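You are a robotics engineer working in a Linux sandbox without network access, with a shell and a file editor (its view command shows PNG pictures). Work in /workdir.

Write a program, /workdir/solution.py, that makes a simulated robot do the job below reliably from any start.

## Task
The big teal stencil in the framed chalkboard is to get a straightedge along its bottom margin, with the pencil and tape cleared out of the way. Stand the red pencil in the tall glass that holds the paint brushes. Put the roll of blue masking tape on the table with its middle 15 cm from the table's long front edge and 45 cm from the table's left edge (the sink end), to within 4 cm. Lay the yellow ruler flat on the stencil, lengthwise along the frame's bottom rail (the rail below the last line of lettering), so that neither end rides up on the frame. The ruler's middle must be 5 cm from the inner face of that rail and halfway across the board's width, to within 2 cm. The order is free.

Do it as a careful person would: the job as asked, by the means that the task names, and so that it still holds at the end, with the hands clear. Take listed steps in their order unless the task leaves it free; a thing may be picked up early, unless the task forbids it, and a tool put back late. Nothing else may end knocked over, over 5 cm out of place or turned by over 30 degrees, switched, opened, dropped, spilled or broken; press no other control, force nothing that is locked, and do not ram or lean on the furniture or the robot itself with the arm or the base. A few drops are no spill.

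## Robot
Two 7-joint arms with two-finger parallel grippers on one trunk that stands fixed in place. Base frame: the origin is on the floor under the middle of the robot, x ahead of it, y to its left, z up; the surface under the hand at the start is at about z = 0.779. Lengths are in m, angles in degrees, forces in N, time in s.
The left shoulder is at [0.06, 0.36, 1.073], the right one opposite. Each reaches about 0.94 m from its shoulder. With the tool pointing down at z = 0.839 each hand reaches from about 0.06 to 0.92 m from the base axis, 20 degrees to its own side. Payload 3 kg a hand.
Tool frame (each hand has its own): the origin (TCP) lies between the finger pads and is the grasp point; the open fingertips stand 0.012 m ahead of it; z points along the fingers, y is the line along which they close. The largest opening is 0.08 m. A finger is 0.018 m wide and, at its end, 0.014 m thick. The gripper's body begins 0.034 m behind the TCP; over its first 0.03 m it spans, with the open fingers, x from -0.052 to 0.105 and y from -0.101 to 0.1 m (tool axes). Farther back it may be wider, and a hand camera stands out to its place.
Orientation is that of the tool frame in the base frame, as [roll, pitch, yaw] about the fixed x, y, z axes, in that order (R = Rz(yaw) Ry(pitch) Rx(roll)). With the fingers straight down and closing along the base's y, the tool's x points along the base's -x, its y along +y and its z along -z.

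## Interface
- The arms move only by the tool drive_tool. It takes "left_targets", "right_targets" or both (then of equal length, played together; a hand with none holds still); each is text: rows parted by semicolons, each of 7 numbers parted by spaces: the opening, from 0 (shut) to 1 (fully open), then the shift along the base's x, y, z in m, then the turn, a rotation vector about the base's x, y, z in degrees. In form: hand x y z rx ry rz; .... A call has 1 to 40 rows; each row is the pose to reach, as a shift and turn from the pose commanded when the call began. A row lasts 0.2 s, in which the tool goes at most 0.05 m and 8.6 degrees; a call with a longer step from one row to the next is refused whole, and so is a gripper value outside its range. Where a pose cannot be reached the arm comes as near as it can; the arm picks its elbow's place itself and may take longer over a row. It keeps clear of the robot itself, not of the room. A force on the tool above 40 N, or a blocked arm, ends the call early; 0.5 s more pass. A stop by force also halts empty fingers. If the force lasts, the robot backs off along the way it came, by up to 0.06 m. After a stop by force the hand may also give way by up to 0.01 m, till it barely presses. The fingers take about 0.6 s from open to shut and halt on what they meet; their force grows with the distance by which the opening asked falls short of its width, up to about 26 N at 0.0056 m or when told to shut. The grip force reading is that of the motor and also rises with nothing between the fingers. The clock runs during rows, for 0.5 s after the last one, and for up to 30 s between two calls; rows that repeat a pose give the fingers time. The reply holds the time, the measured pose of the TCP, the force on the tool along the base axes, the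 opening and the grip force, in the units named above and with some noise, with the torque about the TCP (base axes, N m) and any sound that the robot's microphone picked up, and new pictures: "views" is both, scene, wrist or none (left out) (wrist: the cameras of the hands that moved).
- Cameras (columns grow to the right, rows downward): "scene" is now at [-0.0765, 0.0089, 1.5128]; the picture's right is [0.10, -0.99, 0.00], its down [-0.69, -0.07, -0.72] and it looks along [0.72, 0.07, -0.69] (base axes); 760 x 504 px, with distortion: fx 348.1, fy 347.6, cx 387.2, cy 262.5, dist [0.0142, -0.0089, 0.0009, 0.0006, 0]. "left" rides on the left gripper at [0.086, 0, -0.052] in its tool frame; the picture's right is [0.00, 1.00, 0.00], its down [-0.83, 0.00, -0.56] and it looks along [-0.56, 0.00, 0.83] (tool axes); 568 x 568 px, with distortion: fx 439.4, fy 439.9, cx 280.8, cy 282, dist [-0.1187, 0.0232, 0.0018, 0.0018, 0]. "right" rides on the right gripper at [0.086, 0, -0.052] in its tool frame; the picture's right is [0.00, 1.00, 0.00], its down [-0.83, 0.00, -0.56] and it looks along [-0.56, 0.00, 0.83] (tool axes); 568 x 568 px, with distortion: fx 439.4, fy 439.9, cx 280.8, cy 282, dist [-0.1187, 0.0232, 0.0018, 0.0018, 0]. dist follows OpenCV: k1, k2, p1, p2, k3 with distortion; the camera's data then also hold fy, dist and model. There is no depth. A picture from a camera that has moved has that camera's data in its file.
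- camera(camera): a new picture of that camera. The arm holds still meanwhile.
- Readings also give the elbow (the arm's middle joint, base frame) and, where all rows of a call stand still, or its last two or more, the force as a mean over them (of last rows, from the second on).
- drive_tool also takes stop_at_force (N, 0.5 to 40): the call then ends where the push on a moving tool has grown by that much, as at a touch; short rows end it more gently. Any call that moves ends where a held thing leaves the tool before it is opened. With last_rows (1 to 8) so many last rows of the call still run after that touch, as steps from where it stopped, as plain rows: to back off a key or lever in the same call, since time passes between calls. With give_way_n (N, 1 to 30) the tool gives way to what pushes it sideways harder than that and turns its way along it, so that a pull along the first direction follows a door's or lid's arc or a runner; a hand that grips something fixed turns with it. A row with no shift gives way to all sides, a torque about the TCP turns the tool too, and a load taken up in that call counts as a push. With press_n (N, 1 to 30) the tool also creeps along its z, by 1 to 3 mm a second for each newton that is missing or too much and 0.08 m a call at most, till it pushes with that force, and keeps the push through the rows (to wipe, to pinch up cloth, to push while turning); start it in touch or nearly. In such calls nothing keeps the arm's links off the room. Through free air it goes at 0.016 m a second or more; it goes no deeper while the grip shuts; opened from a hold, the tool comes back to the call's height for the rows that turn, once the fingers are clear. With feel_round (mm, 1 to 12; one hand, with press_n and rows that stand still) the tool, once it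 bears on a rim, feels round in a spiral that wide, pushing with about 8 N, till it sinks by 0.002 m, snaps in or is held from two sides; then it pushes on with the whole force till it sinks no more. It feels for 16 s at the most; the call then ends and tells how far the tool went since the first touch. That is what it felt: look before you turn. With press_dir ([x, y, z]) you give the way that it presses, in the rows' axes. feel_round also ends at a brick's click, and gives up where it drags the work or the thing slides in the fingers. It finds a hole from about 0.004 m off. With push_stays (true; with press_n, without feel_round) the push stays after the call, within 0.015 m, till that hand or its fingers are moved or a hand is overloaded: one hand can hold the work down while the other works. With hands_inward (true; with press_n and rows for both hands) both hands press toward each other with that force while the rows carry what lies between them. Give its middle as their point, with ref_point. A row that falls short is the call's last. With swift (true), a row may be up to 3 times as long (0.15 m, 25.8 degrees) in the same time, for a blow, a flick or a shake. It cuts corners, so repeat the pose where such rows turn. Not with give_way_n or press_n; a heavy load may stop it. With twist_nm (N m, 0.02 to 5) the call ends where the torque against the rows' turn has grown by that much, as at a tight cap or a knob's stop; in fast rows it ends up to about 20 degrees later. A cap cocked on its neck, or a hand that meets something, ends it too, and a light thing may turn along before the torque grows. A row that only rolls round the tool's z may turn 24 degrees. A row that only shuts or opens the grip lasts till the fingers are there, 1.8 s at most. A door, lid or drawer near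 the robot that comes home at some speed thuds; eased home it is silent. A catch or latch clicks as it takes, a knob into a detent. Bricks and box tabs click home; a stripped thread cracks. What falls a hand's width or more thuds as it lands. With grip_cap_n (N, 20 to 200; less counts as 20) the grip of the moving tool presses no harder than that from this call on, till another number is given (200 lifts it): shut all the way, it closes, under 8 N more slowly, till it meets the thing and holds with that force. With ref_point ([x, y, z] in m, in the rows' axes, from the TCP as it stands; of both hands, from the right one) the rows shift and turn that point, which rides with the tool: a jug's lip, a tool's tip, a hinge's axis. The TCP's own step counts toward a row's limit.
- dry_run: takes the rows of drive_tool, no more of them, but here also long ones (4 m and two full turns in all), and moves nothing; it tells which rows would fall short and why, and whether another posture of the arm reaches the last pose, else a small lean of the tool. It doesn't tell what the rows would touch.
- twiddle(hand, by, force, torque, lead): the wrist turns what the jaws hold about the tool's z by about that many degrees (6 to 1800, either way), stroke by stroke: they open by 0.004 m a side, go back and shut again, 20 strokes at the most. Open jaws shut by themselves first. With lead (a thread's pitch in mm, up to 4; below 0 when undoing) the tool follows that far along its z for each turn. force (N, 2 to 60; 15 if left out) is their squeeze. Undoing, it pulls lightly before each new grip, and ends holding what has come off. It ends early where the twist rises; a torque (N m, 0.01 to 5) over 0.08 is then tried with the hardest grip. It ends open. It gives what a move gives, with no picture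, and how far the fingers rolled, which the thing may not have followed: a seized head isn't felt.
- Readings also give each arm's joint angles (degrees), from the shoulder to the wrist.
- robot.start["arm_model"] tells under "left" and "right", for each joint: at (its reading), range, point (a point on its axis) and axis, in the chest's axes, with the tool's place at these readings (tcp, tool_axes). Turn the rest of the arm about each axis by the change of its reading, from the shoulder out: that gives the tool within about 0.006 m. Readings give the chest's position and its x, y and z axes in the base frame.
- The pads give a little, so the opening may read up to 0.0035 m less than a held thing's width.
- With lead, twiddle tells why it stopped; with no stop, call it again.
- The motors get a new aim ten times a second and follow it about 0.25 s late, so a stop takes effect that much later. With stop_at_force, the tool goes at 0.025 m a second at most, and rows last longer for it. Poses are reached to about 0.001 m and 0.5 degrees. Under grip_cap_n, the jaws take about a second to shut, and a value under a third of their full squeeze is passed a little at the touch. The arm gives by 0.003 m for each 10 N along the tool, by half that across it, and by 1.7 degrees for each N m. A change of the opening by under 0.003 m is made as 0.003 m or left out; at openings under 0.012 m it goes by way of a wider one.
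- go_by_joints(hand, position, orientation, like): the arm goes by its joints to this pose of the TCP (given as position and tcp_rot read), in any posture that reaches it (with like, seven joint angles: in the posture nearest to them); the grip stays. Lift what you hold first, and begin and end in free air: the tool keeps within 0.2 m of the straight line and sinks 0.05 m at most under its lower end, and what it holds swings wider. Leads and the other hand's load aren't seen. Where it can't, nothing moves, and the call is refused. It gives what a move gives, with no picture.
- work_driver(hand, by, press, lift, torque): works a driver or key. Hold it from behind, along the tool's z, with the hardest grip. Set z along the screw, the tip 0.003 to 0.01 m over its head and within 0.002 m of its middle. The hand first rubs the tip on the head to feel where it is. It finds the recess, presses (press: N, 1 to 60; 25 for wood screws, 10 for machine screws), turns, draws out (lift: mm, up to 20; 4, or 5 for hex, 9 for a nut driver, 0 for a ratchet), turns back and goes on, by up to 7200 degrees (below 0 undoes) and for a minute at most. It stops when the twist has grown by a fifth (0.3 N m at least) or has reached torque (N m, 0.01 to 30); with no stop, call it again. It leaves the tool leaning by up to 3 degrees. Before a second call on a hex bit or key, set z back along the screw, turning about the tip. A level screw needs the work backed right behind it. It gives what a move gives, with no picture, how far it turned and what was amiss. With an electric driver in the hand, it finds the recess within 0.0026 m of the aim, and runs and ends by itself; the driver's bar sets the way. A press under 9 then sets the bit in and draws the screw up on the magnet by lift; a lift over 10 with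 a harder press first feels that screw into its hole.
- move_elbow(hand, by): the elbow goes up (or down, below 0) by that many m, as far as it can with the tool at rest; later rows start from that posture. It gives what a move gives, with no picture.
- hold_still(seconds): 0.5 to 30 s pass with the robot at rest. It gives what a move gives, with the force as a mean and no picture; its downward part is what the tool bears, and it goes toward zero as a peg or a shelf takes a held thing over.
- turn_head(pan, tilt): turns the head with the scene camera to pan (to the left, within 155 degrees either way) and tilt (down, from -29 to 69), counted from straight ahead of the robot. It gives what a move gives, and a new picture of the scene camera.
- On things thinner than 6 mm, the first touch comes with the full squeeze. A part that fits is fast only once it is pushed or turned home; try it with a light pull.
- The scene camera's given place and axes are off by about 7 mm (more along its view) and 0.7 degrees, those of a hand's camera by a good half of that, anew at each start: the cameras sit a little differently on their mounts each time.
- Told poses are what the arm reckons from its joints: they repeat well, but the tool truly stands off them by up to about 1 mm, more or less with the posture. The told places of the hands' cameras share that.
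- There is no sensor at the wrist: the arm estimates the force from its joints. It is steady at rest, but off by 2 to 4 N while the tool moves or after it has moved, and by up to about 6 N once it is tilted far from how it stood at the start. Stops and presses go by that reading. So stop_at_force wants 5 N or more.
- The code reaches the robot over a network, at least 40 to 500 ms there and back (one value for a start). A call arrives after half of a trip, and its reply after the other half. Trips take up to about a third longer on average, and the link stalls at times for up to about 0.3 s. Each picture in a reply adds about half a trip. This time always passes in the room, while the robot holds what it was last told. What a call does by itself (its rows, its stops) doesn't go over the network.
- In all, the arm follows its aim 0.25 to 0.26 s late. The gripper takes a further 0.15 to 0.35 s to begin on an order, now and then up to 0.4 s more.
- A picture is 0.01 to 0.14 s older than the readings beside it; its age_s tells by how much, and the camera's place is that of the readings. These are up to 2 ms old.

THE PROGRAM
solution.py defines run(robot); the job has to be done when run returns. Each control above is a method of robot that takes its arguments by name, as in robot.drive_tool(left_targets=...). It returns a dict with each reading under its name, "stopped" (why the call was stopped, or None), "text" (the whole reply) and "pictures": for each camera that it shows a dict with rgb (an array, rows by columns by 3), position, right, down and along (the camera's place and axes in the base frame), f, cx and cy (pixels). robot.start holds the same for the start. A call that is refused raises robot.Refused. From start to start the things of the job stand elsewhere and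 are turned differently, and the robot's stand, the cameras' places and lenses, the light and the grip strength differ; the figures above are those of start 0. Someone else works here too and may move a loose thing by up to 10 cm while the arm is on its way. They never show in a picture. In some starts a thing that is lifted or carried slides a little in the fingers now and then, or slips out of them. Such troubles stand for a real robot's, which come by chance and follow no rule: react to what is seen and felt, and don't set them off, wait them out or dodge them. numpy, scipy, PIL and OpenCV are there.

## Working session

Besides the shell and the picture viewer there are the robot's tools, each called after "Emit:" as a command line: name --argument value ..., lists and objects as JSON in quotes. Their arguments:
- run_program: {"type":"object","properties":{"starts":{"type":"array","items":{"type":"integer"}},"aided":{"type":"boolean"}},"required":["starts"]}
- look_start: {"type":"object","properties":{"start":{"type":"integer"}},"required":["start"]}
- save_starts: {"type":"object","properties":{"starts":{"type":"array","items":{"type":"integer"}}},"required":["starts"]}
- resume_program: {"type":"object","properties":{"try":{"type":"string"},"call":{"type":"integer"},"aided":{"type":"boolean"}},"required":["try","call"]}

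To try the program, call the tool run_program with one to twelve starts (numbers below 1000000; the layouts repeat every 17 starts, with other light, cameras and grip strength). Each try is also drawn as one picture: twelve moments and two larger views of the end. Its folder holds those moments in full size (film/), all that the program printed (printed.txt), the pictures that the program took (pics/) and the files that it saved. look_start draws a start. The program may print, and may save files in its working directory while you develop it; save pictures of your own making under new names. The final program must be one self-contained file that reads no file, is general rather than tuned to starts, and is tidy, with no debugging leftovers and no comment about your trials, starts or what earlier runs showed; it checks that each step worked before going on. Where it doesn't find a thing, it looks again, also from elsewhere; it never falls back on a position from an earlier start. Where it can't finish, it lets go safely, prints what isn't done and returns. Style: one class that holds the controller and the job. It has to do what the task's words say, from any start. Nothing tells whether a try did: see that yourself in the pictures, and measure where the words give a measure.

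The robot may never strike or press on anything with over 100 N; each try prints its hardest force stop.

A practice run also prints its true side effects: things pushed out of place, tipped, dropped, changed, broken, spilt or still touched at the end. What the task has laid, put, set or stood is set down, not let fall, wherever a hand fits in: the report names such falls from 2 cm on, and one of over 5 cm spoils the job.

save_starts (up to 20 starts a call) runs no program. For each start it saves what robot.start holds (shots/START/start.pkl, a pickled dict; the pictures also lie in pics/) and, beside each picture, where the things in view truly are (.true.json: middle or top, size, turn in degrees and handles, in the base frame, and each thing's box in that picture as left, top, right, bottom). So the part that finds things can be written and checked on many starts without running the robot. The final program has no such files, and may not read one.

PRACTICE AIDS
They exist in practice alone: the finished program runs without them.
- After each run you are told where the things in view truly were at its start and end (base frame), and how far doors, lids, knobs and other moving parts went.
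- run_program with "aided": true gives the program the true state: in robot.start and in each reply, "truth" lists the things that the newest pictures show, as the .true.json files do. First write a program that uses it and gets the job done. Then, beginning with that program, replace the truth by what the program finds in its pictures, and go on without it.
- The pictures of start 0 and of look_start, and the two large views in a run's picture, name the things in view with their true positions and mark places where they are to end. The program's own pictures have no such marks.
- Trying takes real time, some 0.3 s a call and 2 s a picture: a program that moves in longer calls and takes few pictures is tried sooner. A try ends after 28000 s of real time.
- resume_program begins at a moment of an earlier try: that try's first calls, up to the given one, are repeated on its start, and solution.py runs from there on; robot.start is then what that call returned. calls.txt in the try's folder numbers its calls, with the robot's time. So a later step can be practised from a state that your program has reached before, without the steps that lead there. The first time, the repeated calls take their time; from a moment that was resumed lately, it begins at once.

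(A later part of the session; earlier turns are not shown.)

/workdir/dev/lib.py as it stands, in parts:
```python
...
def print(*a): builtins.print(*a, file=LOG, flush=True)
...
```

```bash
            view, over, standing = self.glass_way(hand, glass, free, free + turn)
            upright = np.r_[view[:4], 0]
            if self.can_reach(hand, upright, view, over, standing):
                return free + turn
        raise RuntimeError("the hand cannot reach the free side of the glass")

    def insert_pencil(self, hand, glass, free):
        """With the pencil held by its ferrule: check the glass again, turn the hand level and stand the pencil in."""
        self.rise(hand)
        for _ in range(3):
            yaw = self.choose_side(hand, glass, free)
            view = self.glass_way(hand, glass, free, yaw)[0]
            self.move(hand, np.r_[view[:4], 0], view)
            picture = self.shoot(hand)
            sure, seen = self.see(picture, "glass", glass, 0.15)
            if sure < 1:
                raise RuntimeError("the glass is not where it was")
            moved, glass = self.apart(seen, glass), seen
            self.place["glass"] = glass
            if moved < 0.008:
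                break
        else:
            raise RuntimeError("the glass keeps moving")

        view, over, standing = self.glass_way(hand, glass, free, yaw)
        self.move(hand, over, self.at_height(over, self.CLEAR_Z))
        try:
            touch = self.lower(hand, self.at_height(standing, standing[2] + 0.012), self.RIM_Z + 0.011)
            if touch is None or touch > standing[2] + 0.018:
                raise RuntimeError("the pencil did not come down on the floor of the glass")
            self.held = None
            self.set_fingers(hand, 0.016)
        finally:
            self.move_up(hand, self.CLEAR_Z, step=0.02)
            self.move(hand, over, np.r_[view[:4], 0])

    # ---------------------------------------------------------------- the job

    def tape_goal(self):
        return np.r_[self.offset(self.corner, self.TAPE_FROM_FRONT, -self.TAPE_FROM_LEFT)[:2], 0]

    def do_tape(self):
        """Tell whether the tape lies at its goal; if not, bring it there, or aside while the ruler is in the way."""
        place, _ = self.locate("tape")
        goal = self.tape_goal()
        if self.apart(place, goal) < self.TAPE_WITHIN:
            return True
        half = np.array([self.RULER_LENGTH, self.RULER_WIDTH]) / 2
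        while self.box_gap(self.relative(self.place["ruler"], goal[:2]), -half, half) < self.TAPE_RADIUS + 0.01:
            goal = goal + [0, 0.02, 0]
        if self.apart(place, goal) < self.TAPE_WITHIN:
            raise LookupError("the ruler lies where the tape is to go")
        self.transfer("tape", place, goal)
        return False

    def do_pencil(self):
        """Tell whether the pencil stands in the glass; if not, stand it there, or first lay it where it can be taken."""
        glass, picture = self.locate("glass")
        if self.see_eraser(picture, glass):
            return True
        free = self.see_free_side(picture, glass)
        place, _ = self.locate("pencil")
        choice = self.choose_grip("pencil", [self.FERRULE_GRIP], place)
        if choice and choice[0] == self.hands_for("glass", glass)[0]:
            self.take(choice[0], "pencil", place, self.FERRULE_GRIP)
            self.insert_pencil(choice[0], glass, free)
        else:
            self.transfer("pencil", place, self.offset(self.frame, 0.09, -0.05, -90))
        return False

    def do_ruler(self):
        """Tell whether the ruler lies along the rail as asked; if not, lay it there."""
        place, _ = self.locate("ruler")
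        goal = self.offset(self.frame, self.RULER_FROM_RAIL, 0, -90)
        skew = self.wrap(place[2] - goal[2], 180)
        if self.apart(place, goal) < self.RULER_WITHIN and abs(skew) < self.RULER_SKEW:
            return True
        place[2] = goal[2] + skew
        self.transfer("ruler", place, self.offset(goal, 0, self.FINGER_ROOM))
        return False

    def survey(self):
        if self.frame is None:
            self.find_frame()
        if self.corner is None:
            self.find_corner()
        for thing in ("ruler", "glass"):
            self.locate(thing)
        return True

    def repeat(self, step):
        """Repeat a step till it finds itself done. Gives why it is not done (or None) and the number of repeats."""
        why = None
        for repeats in range(7):
            try:
                if step():
                    return None, repeats
                why = "it did not end where it should"
            except LookupError as missing:
                return str(missing), repeats
            except self.setbacks as setback:
                why = str(setback)
                self.clear_hands()
        return why, repeats

    def run(self):
        steps = {"the tape is not in its place": self.do_tape,
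                 "the pencil does not stand in the glass": self.do_pencil,
                 "the ruler does not lie along the rail": self.do_ruler}
        undone = dict.fromkeys(steps, self.repeat(self.survey)[0])
        if not any(undone.values()):
            for _ in range(3):
                results = {name: self.repeat(step) for name, step in steps.items()}
                undone = {name: why for name, (why, _) in results.items()}
                if not any(repeats for _, repeats in results.values()):
                    break
        self.clear_hands()
        self.repeat(lambda: [self.park(hand) for hand in self.SIDE])
        for name, why in undone.items():
            if why:
                print(f"Not done: {name}, as {why}.")


def run(robot):
    Job(robot).run()
E
cat > dev/hook.py <<'E'


# ======== development hook (logging only) ========
import pickle as _pk, time as _tm
_LOG = open('log.txt', 'w')
np.set_printoptions(precision=4, suppress=True, linewidth=250)
def _log(*a): print(*a, file=_LOG, flush=True)
_NAME = {'tape': 'masking tape', 'glass': 'tall glass', 'pencil': 'pencil', 'ruler': 'ruler'}
class _Proxy:
    def __init__(s, r):
        s.r = r; s.start = r.start; s.Refused = r.Refused; s.truth = {}; s.n = 0; s.job = None; s.seen = set(); s.t = 0; s.npic = 0; s.last_held = {}
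        s.note(r.start)
    def note(s, rep):
        s.t = rep.get('time_s', s.t)
        T = rep.get('truth') or []
        held = s.job and s.job.held and _NAME[s.job.held[1]]
        if held: s.last_held[held] = s.t
        for t in T:
            n = t['name']
            if n in s.truth and n in (*_NAME.values(), 'screen transfer') and n != held and np.linalg.norm(np.subtract(t['centre'], s.truth[n]['centre'])) > .004:
                _log('   MOVED' if s.t - s.last_held.get(n, -99) > 6 else '   now', n, s.truth[n]['centre'], '->', t['centre'], t.get('yaw'), t.get('tilt'), 't', s.t)
            s.truth[n] = t
        s.seen = {t['name'] for t in T}
    def __getattr__(s, name):
        f = getattr(s.r, name)
        def call(**kw):
            s.n += 1
            try: rep = f(**kw)
            except s.Refused as e:
                _log('REFUSED', name, e); raise
            s.note(rep)
            if name == 'drive_tool':
                h = 'left' if 'left_targets' in kw else 'right'; x = ''
                if s.job.held and _NAME[s.job.held[1]] in s.seen:
                    t = s.truth[_NAME[s.job.held[1]]]; R = Rotation.from_euler('xyz', rep[h + '_tcp_rot'], degrees=True).as_matrix()
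                    x = f"rel {R.T @ (np.array(t['centre']) - rep[h + '_position'])} {t['yaw']} {t['tilt']}"
                snd = [rep[k] for k in rep if 'sound' in k]
                _log(f"#{s.n} {rep['time_s']:.1f}", h[0], np.array(rep[h + '_position']), (rep['stopped'] or '').replace('the force on the tool changed by as much as was asked', 'TOUCH')[:80], 'F', rep[h + '_contact_force'], 'w', rep[h + '_grip_width'], np.round(rep[h + '_joint angles']).astype(int), x, *snd)
            if name == 'dry_run' and 'fall short' in rep['text']: _log('   dry:', rep['text'][:160].replace('\n', ' '))
            if name == 'camera':
                s.npic += 1; _log(f'#{s.n} picture', s.npic, kw['camera'])
            return rep
        return call
def _trace(name, show):
    f = getattr(Job, name)
    def g(self, *a, **k):
        t0 = _tm.time()
        try: out = f(self, *a, **k)
        except Exception as e:
            if name.startswith('do_') or name == 'survey': _log('SETBACK', name, repr(e), 't', self.robot.t)
            raise
        txt = show(self, out, *a)
        if txt is not None: _log('>>', name, txt)
        return out
    setattr(Job, name, g)
def _see(j, out, pic, thing, spot, reach):
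    if reach == .11: return None
    t = j.robot.truth.get(_NAME[thing]); e = ''
    if t: e = f"err {np.round((out[1][:2] - t['centre'][:2]) * 1000, 1)} ang {t['yaw']}"
    return f'{thing} reach {reach} sure {out[0]:.2f} {out[1]} {e}'
for _n, _s in dict(see=_see, see_frame=lambda j, o, *a: str(o), see_corner=lambda j, o, *a: str(o), see_stencil=lambda j, o, *a: str(o), see_free_side=lambda j, o, *a: o, see_eraser=lambda j, o, *a: o,
                   calibrate=lambda j, o, h, *a: f'{h} {j.mount[h] * 1000}', choose_grip=lambda j, o, *a: str(o), choose_side=lambda j, o, h, g, f: f'{o} free {f} off {o - f}', lower=lambda j, o, *a: str(o),
                   do_tape=lambda j, o: o, do_pencil=lambda j, o: o, do_ruler=lambda j, o: o, survey=lambda j, o: o).items(): _trace(_n, _s)
def run(robot):
    p = _Proxy(robot); j = Job(p); p.job = j; t0 = _tm.time()
    j.run()
    _pk.dump(dict(mount=j.mount, frame=j.frame, half=j.half_width, corner=j.corner, place=j.place, truth=p.truth), open('end.pkl', 'wb'))
    _log('END', p.t, 'real', round(_tm.time() - t0), 'pictures', p.npic)
E
cat dev/job.py dev/hook.py > solution.py && python -c "import ast;ast.parse(open('solution.py').read())" && wc -l dev/job.py; rm -f log.txt
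```

```text
790 dev/job.py
```

Emit:
run_program --starts '[0]' --aided true

```text
start 0: the program ran to its end; ended at 622 s after 618 calls; force stops 0; side effects: none; picture: runs/008_start0/film.png
truly, at the start (base frame, m): pencil middle [0.731, -0.12, 0.792], turned -70.0 degrees; tall glass middle [0.413, -0.467, 0.854], turned -14.0 degrees; masking tape middle [0.75, 0.07, 0.801], turned -90.0 degrees; wooden table leaf top [0.46, -0.08, 0.779], turned -90.0 degrees; ruler middle [0.435, -0.083, 0.78], turned -85.0 degrees; screen transfer middle [0.803, -0.05, 0.789], its own corners [[0.656, 0.179, 0.789], [0.656, -0.278, 0.789], [0.95, -0.278, 0.789], [0.95, 0.179, 0.789]], 99% lying open; art brush middle [0.43, -0.454, 0.905], turned 36.0 degrees; art brush middle [0.415, -0.445, 0.905], turned 84.0 degrees; art brush middle [0.434, -0.466, 0.905], turned 4.0 degrees; art brush middle [0.403, -0.45, 0.903], turned 81.0 degrees
truly, at the end (base frame, m): pencil middle [0.425, -0.474, 0.877], turned -167.0 degrees; tall glass middle [0.413, -0.467, 0.854], turned -14.0 degrees; masking tape middle [0.767, 0.07, 0.801], turned -81.0 degrees; wooden table leaf top [0.46, -0.08, 0.779], turned -90.0 degrees; ruler middle [0.416, -0.002, 0.78], turned -85.0 degrees; screen transfer middle [0.803, -0.05, 0.789], its own corners [[0.656, 0.178, 0.789], [0.656, -0.279, 0.789], [0.95, -0.279, 0.789], [0.95, 0.178, 0.789]], 99% lying open; art brush middle [0.434, -0.463, 0.905], turned 15.0 degrees; art brush middle [0.43, -0.454, 0.905], turned 36.0 degrees; art brush middle [0.403, -0.45, 0.903], turned 80.0 degrees; art brush middle [0.415, -0.445, 0.905], turned 84.0 degrees
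Not done: the tape is not in its place, as something is in the way of the fingers at the tape.
Not done: the ruler does not lie along the rail, as the ruler has moved.
```

```bash
cd /workdir && head -95 runs/008_start0/log.txt | cut -c1-230
```

```text
#1 3.0 l [0.3994 0.5804 1.1886]  F [2.9, -0.8, 0.4] w 0.0799 [ -5 -31 -22 129 -11  80 -22] 
#2 5.2 r [ 0.3996 -0.5799  1.1888]  F [2.2, -0.3, -0.9] w 0.0799 [-12 -30 -17 129  -8  79 -25] 
#4 picture 1 scene
>> see_stencil [ 0.846 -0.05   0.   ]
   dry: right hand would fall short: row 3 (row 3: the arm is stretched; short by 0.248 m and 11.0 degrees; no clear posture reaches the last pose from here)
   dry: right hand would fall short: row 3 (row 3: the arm is stretched; short by 0.127 m and 4.0 degrees; no clear posture reaches the last pose from here)
#8 10.7 r [ 0.7684 -0.0784  1.0993]  F [0.6, 0.0, -1.8] w 0.0799 [18 49  8 41 -6 91  4] 
#9 picture 2 right
   dry: right hand would fall short: row 1, 2 (row 1: the arm is stretched; short by 0.059 m and 26.0 degrees; no clear posture reaches the last pose from here)
   dry: right hand would fall short: row 1, 2 (row 1: the arm is stretched; short by 0.033 m and 23.0 degrees; no clear posture reaches the last pose from here)
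   dry: right hand would fall short: row 1, 2 (row 1: the arm is stretched; short by 0.017 m and 11.0 degrees; no clear posture reaches the last pose from here; it does
#14 13.3 r [0.6846 0.0432 1.0991]  F [0.9, -0.5, -3.5] w 0.0799 [ 36  33  -1  70 -14  72  70] 
#15 picture 3 right
   dry: right hand would fall short: row 1, 2 (row 1: the arm is stretched; short by 0.026 m and 7.0 degrees; no clear posture reaches the last pose from here; it does 
   dry: right hand would fall short: row 1, 2 (row 1: the arm is stretched; short by 0.027 m and 8.0 degrees; no clear posture reaches the last pose from here)
   dry: right hand would fall short: row 1, 2 (row 1: the arm is stretched; short by 0.028 m and 10.0 degrees; no clear posture reaches the last pose from here)
   dry: right hand would fall short: row 1, 2 (row 1: the arm is stretched; short by 0.039 m and 11.0 degrees; no clear posture reaches the last pose from here)
>> calibrate right [-3.3505  0.4628 -3.827  -0.1714 -0.9658  2.3726]
#20 18.3 r [ 0.3991 -0.5795  1.1888]  F [0.4, 0.6, -1.3] w 0.0799 [ 11 -35 -34 129 -19  82 -16] 
   dry: left hand would fall short: row 3 (row 3: the arm is stretched; short by 0.266 m and 11.0 degrees; no clear posture reaches the last pose from here)
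   dry: left hand would fall short: row 3 (row 3: the arm is stretched; short by 0.172 m and 5.0 degrees; no clear posture reaches the last pose from here)
   dry: left hand would fall short: row 3 (row 3: the arm is stretched; short by 0.08 m and 2.0 degrees; no clear posture reaches the last pose from here)
#25 23.8 l [ 0.671  -0.1127  1.1003]  F [1.7, -0.7, -1.2] w 0.0799 [ 31  41  18  57 -26  77  68] 
#26 picture 4 left
   dry: left hand would fall short: row 1, 2 (row 1: the arm is stretched; short by 0.085 m and 24.0 degrees; no clear posture reaches the last pose from here)
   dry: left hand would fall short: row 1, 2 (row 1: the arm is stretched; short by 0.049 m and 15.0 degrees; no clear posture reaches the last pose from here)
   dry: left hand would fall short: row 2 (row 2: the arm is stretched; short by 0.053 m and 19.0 degrees; no clear posture reaches the last pose from here; it does wit
#31 27.1 l [0.6834 0.0414 1.098 ]  F [1.3, -0.1, -0.5] w 0.0799 [  2  20  28  95 -11  52   4] 
#32 picture 5 left
   dry: left hand would fall short: row 1, 2 (row 1: the arm is stretched; short by 0.037 m and 10.0 degrees; no clear posture reaches the last pose from here)
   dry: left hand would fall short: row 1, 2 (row 1: the arm is stretched; short by 0.01 m and 3.0 degrees; no clear posture reaches the last pose from here)
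   dry: left hand would fall short: row 2 (row 2: the arm is stretched; short by 0.055 m and 19.0 degrees; no clear posture reaches the last pose from here)
#37 29.9 l [0.8142 0.1341 1.099 ]  F [0.2, -1.8, -1.0] w 0.0799 [ -1  52  32  43 -12  82 -60] 
#38 picture 6 left
>> calibrate left [ -3.0025 -83.5542  72.5581 -31.218    6.9135  -1.1086]
   dry: left hand would fall short: row 1, 2, 3 (row 1: the arm is stretched; short by 0.05 m and 22.0 degrees; no clear posture reaches the last pose from here)
   dry: left hand would fall short: row 2, 3 (row 2: the arm is stretched; short by 0.071 m and 28.0 degrees; no clear posture reaches the last pose from here)
#42 33.7 l [ 0.6499 -0.0495  1.1694]  F [4.1, -0.2, 0.5] w 0.0799 [ 23  36  20  54 -12  92  40] 
#43 picture 7 left
>> see_frame (array([ 0.6544, -0.0564,  5.6377]), np.float64(0.24151389571723159))
#45 38.9 l [0.407  0.6193 1.1689]  F [1.1, -3.0, -0.7] w 0.0799 [-18  -9 -12 112 -14  99 -29] 
#46 picture 8 left
>> see_corner [0.2991 0.7541 5.    ]
#47 41.4 l [0.3998 0.581  1.1887]  F [1.0, -1.8, -0.5] w 0.0799 [-20 -28 -11 129  -5  79 -28] 
#49 picture 9 scene
#51 49.3 l [ 0.4946 -0.0844  1.0994]  F [0.7, -1.2, 1.5] w 0.0799 [16 28 32 79  3 94 47] 
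#52 picture 10 left
>> see ruler reach 0.25 sure 1.81 [  0.4344  -0.0838 -80.    ] err [-0.6 -0.8] ang -85.0
#53 54.3 l [0.4012 0.5789 1.1884]  F [1.5, -1.5, -1.8] w 0.0799 [-19 -28 -11 129  -5  79 -28] 
#55 picture 11 scene
   dry: right hand would fall short: row 2 (row 2: the arm is stretched; short by 0.018 m and 1.0 degrees; no clear posture reaches the last pose from here; it does wit
#58 59.4 r [ 0.7049 -0.3658  1.0996]  F [1.3, -0.2, -1.1] w 0.0799 [ 19  27 -26  78  10  90  -6] 
#59 picture 12 right
>> see glass reach 0.25 sure 0.64 [ 0.723  -0.2698  0.    ] err [310.  197.2] ang -14.0
#61 61.6 r [ 0.68  -0.345  1.098]  F [0.5, -1.3, -0.7] w 0.0799 [ 19  34 -26  66  12 108  -6] 
#62 picture 13 right
>> see glass reach 0.25 sure 0.66 [ 0.6898 -0.2622  0.    ] err [276.8 204.8] ang -14.0
#64 62.6 r [ 0.68   -0.3475  1.1001]  F [1.1, -1.6, -1.1] w 0.0799 [ 19  34 -27  67  12 107  -6] 
#65 picture 14 right
>> see glass reach 0.25 sure 0.69 [ 0.6888 -0.2626  0.    ] err [275.8 204.4] ang -14.0
   dry: right hand would fall short: row 1 (row 1: the arm is stretched; short by 0.139 m and 0.0 degrees; no clear posture reaches the last pose from here)
   dry: right hand would fall short: row 1 (row 1: the arm is stretched; short by 0.076 m and 6.0 degrees; no clear posture reaches the last pose from here; it does wit
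#69 64.6 r [ 0.7918 -0.3311  1.0982]  F [0.8, -0.4, -3.7] w 0.0799 [ 18  38 -25  62  16  83  -4] 
#70 picture 15 right
>> see glass reach 0.25 sure 0.65 [ 0.7651 -0.3302  0.    ] err [352.1 136.8] ang -14.0
   dry: right hand would fall short: row 1 (row 1: the arm is stretched; short by 0.059 m and 20.0 degrees; no clear posture reaches the last pose from here)
   dry: right hand would fall short: row 1 (row 1: the arm is stretched; short by 0.021 m and 7.0 degrees; no clear posture reaches the last pose from here; it does wit
#74 65.8 r [ 0.7916 -0.3319  1.0988]  F [0.6, 0.1, -2.4] w 0.0799 [ 18  38 -25  62  15  82  -5] 
#75 picture 16 right
>> see glass reach 0.25 sure 0.63 [ 0.7642 -0.3303  0.    ] err [351.2 136.7] ang -14.0
   dry: right hand would fall short: row 1 (row 1: the arm is stretched; short by 0.052 m and 9.0 degrees; no clear posture reaches the last pose from here; it does wit
#78 67.7 r [ 0.7049 -0.4665  1.0994]  F [1.5, 0.8, 0.0] w 0.0799 [ 12  30 -28  74  10  91 -16] 
#79 picture 17 right
>> see glass reach 0.25 sure 0.73 [ 0.737  -0.3908  0.    ] err [324.   76.2] ang -14.0
   dry: right hand would fall short: row 1 (row 1: the arm is stretched; short by 0.013 m and 1.0 degrees; no clear posture reaches the last pose from here; it does wit
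#82 69.8 r [ 0.6864 -0.2477  1.0989]  F [1.2, -1.9, -1.2] w 0.0799 [ 28  25 -24  80  11  89   4] 
#83 picture 18 right
>> see glass reach 0.25 sure 0.66 [ 0.8238 -0.3186  0.    ] err [410.8 148.4] ang -14.0
   dry: right hand would fall short: row 1, 2 (row 1: the arm is stretched; short by 0.068 m and 3.0 degrees; no clear posture reaches the last pose from here)
   dry: right hand would fall short: row 1 (row 1: the arm is stretched; short by 0.172 m and 0.0 degrees; no clear posture reaches the last pose from here)
   dry: right hand would fall short: row 1 (row 1: the arm is stretched; short by 0.082 m and 4.0 degrees; no clear posture reaches the last pose from here; it does wit
#88 72.4 r [ 0.8165 -0.45    1.0988]  F [0.8, 0.5, -2.3] w 0.0799 [ 12  33 -27  75  19  61 -16] 
#89 picture 19 right
>> see glass reach 0.25 sure 0.64 [ 0.8042 -0.3963  0.    ] err [391.2  70.7] ang -14.0
   dry: right hand would fall short: row 1, 2 (row 1: the arm is stretched; short by 0.056 m and 10.0 degrees; no clear posture reaches the last pose from here)
   dry: right hand would fall short: row 1 (row 1: the arm is stretched; short by 0.134 m and 16.0 degrees; no clear posture reaches the last pose from here)
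   dry: right hand would fall short: row 1 (row 1: the arm is stretched; short by 0.055 m and 4.0 degrees; no clear posture reaches the last pose from here; it does wit
#94 74.7 r [ 0.7978 -0.2299  1.0999]  F [-0.2, 0.1, -2.9] w 0.0799 [ 31  30 -26  80  12  58   4] 
#95 picture 20 right
>> see glass reach 0.25 sure 0.49 [ 0.8801 -0.3202  0.    ] err [467.1 146.8] ang -14.0
#97 77.4 r [ 0.5429 -0.4842  1.0981]  F [2.4, -1.0, -0.6] w 0.0799 [ 20   7 -34 104  -2  94 -14] 
#98 picture 21 right
>> see glass reach 0.25 sure 1.80 [ 0.4138 -0.4662  0.    ] err [0.8 0.8] ang -14.0
#100 78.7 r [ 0.4702 -0.4653  1.0991]  F [2.5, -1.3, -1.5] w 0.0799 [ 21  -9 -32 120  -8  92  -7] 
#101 picture 22 right
```

```bash
cd /workdir && grep -nE "SETBACK|MOVED|reach 0.03|END|dry" runs/008_start0/log.txt | cut -c1-200 | head -50; tail -1 runs/008_start0/log.txt
```

```text
5:   dry: right hand would fall short: row 3 (row 3: the arm is stretched; short by 0.248 m and 11.0 degrees; no clear posture reaches the last pose from here)
6:   dry: right hand would fall short: row 3 (row 3: the arm is stretched; short by 0.127 m and 4.0 degrees; no clear posture reaches the last pose from here)
9:   dry: right hand would fall short: row 1, 2 (row 1: the arm is stretched; short by 0.059 m and 26.0 degrees; no clear posture reaches the last pose from here)
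10:   dry: right hand would fall short: row 1, 2 (row 1: the arm is stretched; short by 0.033 m and 23.0 degrees; no clear posture reaches the last pose from here)
11:   dry: right hand would fall short: row 1, 2 (row 1: the arm is stretched; short by 0.017 m and 11.0 degrees; no clear posture reaches the last pose from here; it does
14:   dry: right hand would fall short: row 1, 2 (row 1: the arm is stretched; short by 0.026 m and 7.0 degrees; no clear posture reaches the last pose from here; it does 
15:   dry: right hand would fall short: row 1, 2 (row 1: the arm is stretched; short by 0.027 m and 8.0 degrees; no clear posture reaches the last pose from here)
16:   dry: right hand would fall short: row 1, 2 (row 1: the arm is stretched; short by 0.028 m and 10.0 degrees; no clear posture reaches the last pose from here)
17:   dry: right hand would fall short: row 1, 2 (row 1: the arm is stretched; short by 0.039 m and 11.0 degrees; no clear posture reaches the last pose from here)
20:   dry: left hand would fall short: row 3 (row 3: the arm is stretched; short by 0.266 m and 11.0 degrees; no clear posture reaches the last pose from here)
21:   dry: left hand would fall short: row 3 (row 3: the arm is stretched; short by 0.172 m and 5.0 degrees; no clear posture reaches the last pose from here)
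22:   dry: left hand would fall short: row 3 (row 3: the arm is stretched; short by 0.08 m and 2.0 degrees; no clear posture reaches the last pose from here)
25:   dry: left hand would fall short: row 1, 2 (row 1: the arm is stretched; short by 0.085 m and 24.0 degrees; no clear posture reaches the last pose from here)
26:   dry: left hand would fall short: row 1, 2 (row 1: the arm is stretched; short by 0.049 m and 15.0 degrees; no clear posture reaches the last pose from here)
27:   dry: left hand would fall short: row 2 (row 2: the arm is stretched; short by 0.053 m and 19.0 degrees; no clear posture reaches the last pose from here; it does wit
30:   dry: left hand would fall short: row 1, 2 (row 1: the arm is stretched; short by 0.037 m and 10.0 degrees; no clear posture reaches the last pose from here)
31:   dry: left hand would fall short: row 1, 2 (row 1: the arm is stretched; short by 0.01 m and 3.0 degrees; no clear posture reaches the last pose from here)
32:   dry: left hand would fall short: row 2 (row 2: the arm is stretched; short by 0.055 m and 19.0 degrees; no clear posture reaches the last pose from here)
36:   dry: left hand would fall short: row 1, 2, 3 (row 1: the arm is stretched; short by 0.05 m and 22.0 degrees; no clear posture reaches the last pose from here)
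37:   dry: left hand would fall short: row 2, 3 (row 2: the arm is stretched; short by 0.071 m and 28.0 degrees; no clear posture reaches the last pose from here)
51:   dry: right hand would fall short: row 2 (row 2: the arm is stretched; short by 0.018 m and 1.0 degrees; no clear posture reaches the last pose from here; it does wit
61:   dry: right hand would fall short: row 1 (row 1: the arm is stretched; short by 0.139 m and 0.0 degrees; no clear posture reaches the last pose from here)
62:   dry: right hand would fall short: row 1 (row 1: the arm is stretched; short by 0.076 m and 6.0 degrees; no clear posture reaches the last pose from here; it does wit
66:   dry: right hand would fall short: row 1 (row 1: the arm is stretched; short by 0.059 m and 20.0 degrees; no clear posture reaches the last pose from here)
67:   dry: right hand would fall short: row 1 (row 1: the arm is stretched; short by 0.021 m and 7.0 degrees; no clear posture reaches the last pose from here; it does wit
71:   dry: right hand would fall short: row 1 (row 1: the arm is stretched; short by 0.052 m and 9.0 degrees; no clear posture reaches the last pose from here; it does wit
75:   dry: right hand would fall short: row 1 (row 1: the arm is stretched; short by 0.013 m and 1.0 degrees; no clear posture reaches the last pose from here; it does wit
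79:   dry: right hand would fall short: row 1, 2 (row 1: the arm is stretched; short by 0.068 m and 3.0 degrees; no clear posture reaches the last pose from here)
80:   dry: right hand would fall short: row 1 (row 1: the arm is stretched; short by 0.172 m and 0.0 degrees; no clear posture reaches the last pose from here)
81:   dry: right hand would fall short: row 1 (row 1: the arm is stretched; short by 0.082 m and 4.0 degrees; no clear posture reaches the last pose from here; it does wit
85:   dry: right hand would fall short: row 1, 2 (row 1: the arm is stretched; short by 0.056 m and 10.0 degrees; no clear posture reaches the last pose from here)
86:   dry: right hand would fall short: row 1 (row 1: the arm is stretched; short by 0.134 m and 16.0 degrees; no clear posture reaches the last pose from here)
87:   dry: right hand would fall short: row 1 (row 1: the arm is stretched; short by 0.055 m and 4.0 degrees; no clear posture reaches the last pose from here; it does wit
99:   dry: left hand would fall short: row 2, 3 (row 2: the arm is stretched; short by 0.015 m and 0.0 degrees; no clear posture reaches the last pose from here)
100:   dry: left hand would fall short: row 3 (row 3: the arm is stretched; short by 0.18 m and 3.0 degrees; no clear posture reaches the last pose from here)
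101:   dry: left hand would fall short: row 3 (row 3: the arm is stretched; short by 0.068 m and 0.0 degrees; no clear posture reaches the last pose from here; it does with
105:   dry: left hand would fall short: row 1, 2 (row 1: the arm is stretched; short by 0.01 m and 3.0 degrees; no clear posture reaches the last pose from here)
106:   dry: left hand would fall short: row 1 (row 1: the arm is stretched; short by 0.01 m and 2.0 degrees; no clear posture reaches the last pose from here; it does with 
110:   dry: left hand would fall short: row 1 (row 1: the arm is stretched; short by 0.082 m and 14.0 degrees; no clear posture reaches the last pose from here)
111:   dry: left hand would fall short: row 1 (row 1: the arm is stretched; short by 0.014 m and 2.0 degrees; no clear posture reaches the last pose from here; it does with
119:>> see tape reach 0.03 sure 1.16 [0.748 0.049 0.   ] err [ -2. -21.] ang -90.0
120:SETBACK do_tape RuntimeError('the tape has moved') t 92.9
123:   dry: left hand would fall short: row 1 (row 1: the arm is stretched; short by 0.075 m and 26.0 degrees; no clear posture reaches the last pose from here)
124:   dry: left hand would fall short: row 1 (row 1: the arm is stretched; short by 0.045 m and 12.0 degrees; no clear posture reaches the last pose from here; it does wit
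132:>> see tape reach 0.03 sure 1.23 [0.748 0.049 0.   ] err [ -2. -21.] ang -90.0
133:SETBACK do_tape RuntimeError('the tape has moved') t 105.0
135:   dry: left hand would fall short: row 1 (row 1: the arm is stretched; short by 0.074 m and 25.0 degrees; no clear posture reaches the last pose from here)
136:   dry: left hand would fall short: row 1 (row 1: the arm is stretched; short by 0.045 m and 12.0 degrees; no clear posture reaches the last pose from here; it does wit
140:   dry: left hand would fall short: row 1 (row 1: the arm is stretched; short by 0.005 m and 0.0 degrees; another posture of the arm reaches the last pose)
145:>> see tape reach 0.03 sure 1.59 [0.757 0.051 0.   ] err [  7. -19.] ang -90.0
END 621.9 real 945 pictures 131
```

```bash
cd /workdir/runs/008_start0 && ls pics | head -30 | tr '\n' ' '; cat pics/$(ls pics | grep json | sed -n 5p) | head -c 700; cd /workdir/dev; python -c "
import glob,cv2; from mont import *
F=sorted(glob.glob('../runs/008_start0/pics/*.png'))
h=[f for f in F if 'scene' not in f]; s=[f for f in F if 'scene' in f]; print(h[:8],s[:6])
a=np.hstack([cv2.resize(cv2.imread(f),(380,380),interpolation=cv2.INTER_AREA) for f in h[2:7]])
b=cv2.imread(s[2]); b=cv2.resize(b,None,fx=1.6,fy=1.6); b=cv2.copyMakeBorder(b,0,0,0,a.shape[1]-b.shape[1],0)
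cv2.imwrite('a.png',np.vstack([a,b]))
"
```

```text
000_left.json 000_left.png 000_right.json 000_right.png 000_scene.json 000_scene.png 004_scene.json 004_scene.png 005_scene.json 005_scene.png 010_right.json 010_right.png 017_right.json 017_right.png 030_left.json 030_left.png 036_left.json 036_left.png 043_left.json 043_left.png 048_left.json 048_left.png 052_left.json 052_left.png 054_scene.json 054_scene.png 055_scene.json 055_scene.png 059_left.json 059_left.png {"position": [-0.0768, 0.0001, 1.5115], "right": [0.0021, -1.0, 0.0], "down": [-0.7057, -0.0015, -0.7085], "along": [0.7085, 0.0015, -0.7057], "f": 348.1, "cx": 387.2, "cy": 262.5, "fy": 347.6, "dist": [0.0142, -0.0089, 0.0009, 0.0006, 0], "model": "radial", "age_s": 0.026}['../runs/008_start0/pics/000_left.png', '../runs/008_start0/pics/000_right.png', '../runs/008_start0/pics/010_right.png', '../runs/008_start0/pics/017_right.png', '../runs/008_start0/pics/030_left.png', '../runs/008_start0/pics/036_left.png', '../runs/008_start0/pics/043_left.png', '../runs/008_start0/pics/048_left.png'] ['../runs/008_start0/pics/000_scene.png', '../runs/008_start0/pics/004_scene.png', '../runs/008_start0/pics/005_scene.png', '../runs/008_start0/pics/054_scene.png', '../runs/008_start0/pics/055_scene.png', '../runs/008_start0/pics/061_scene.png']
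```

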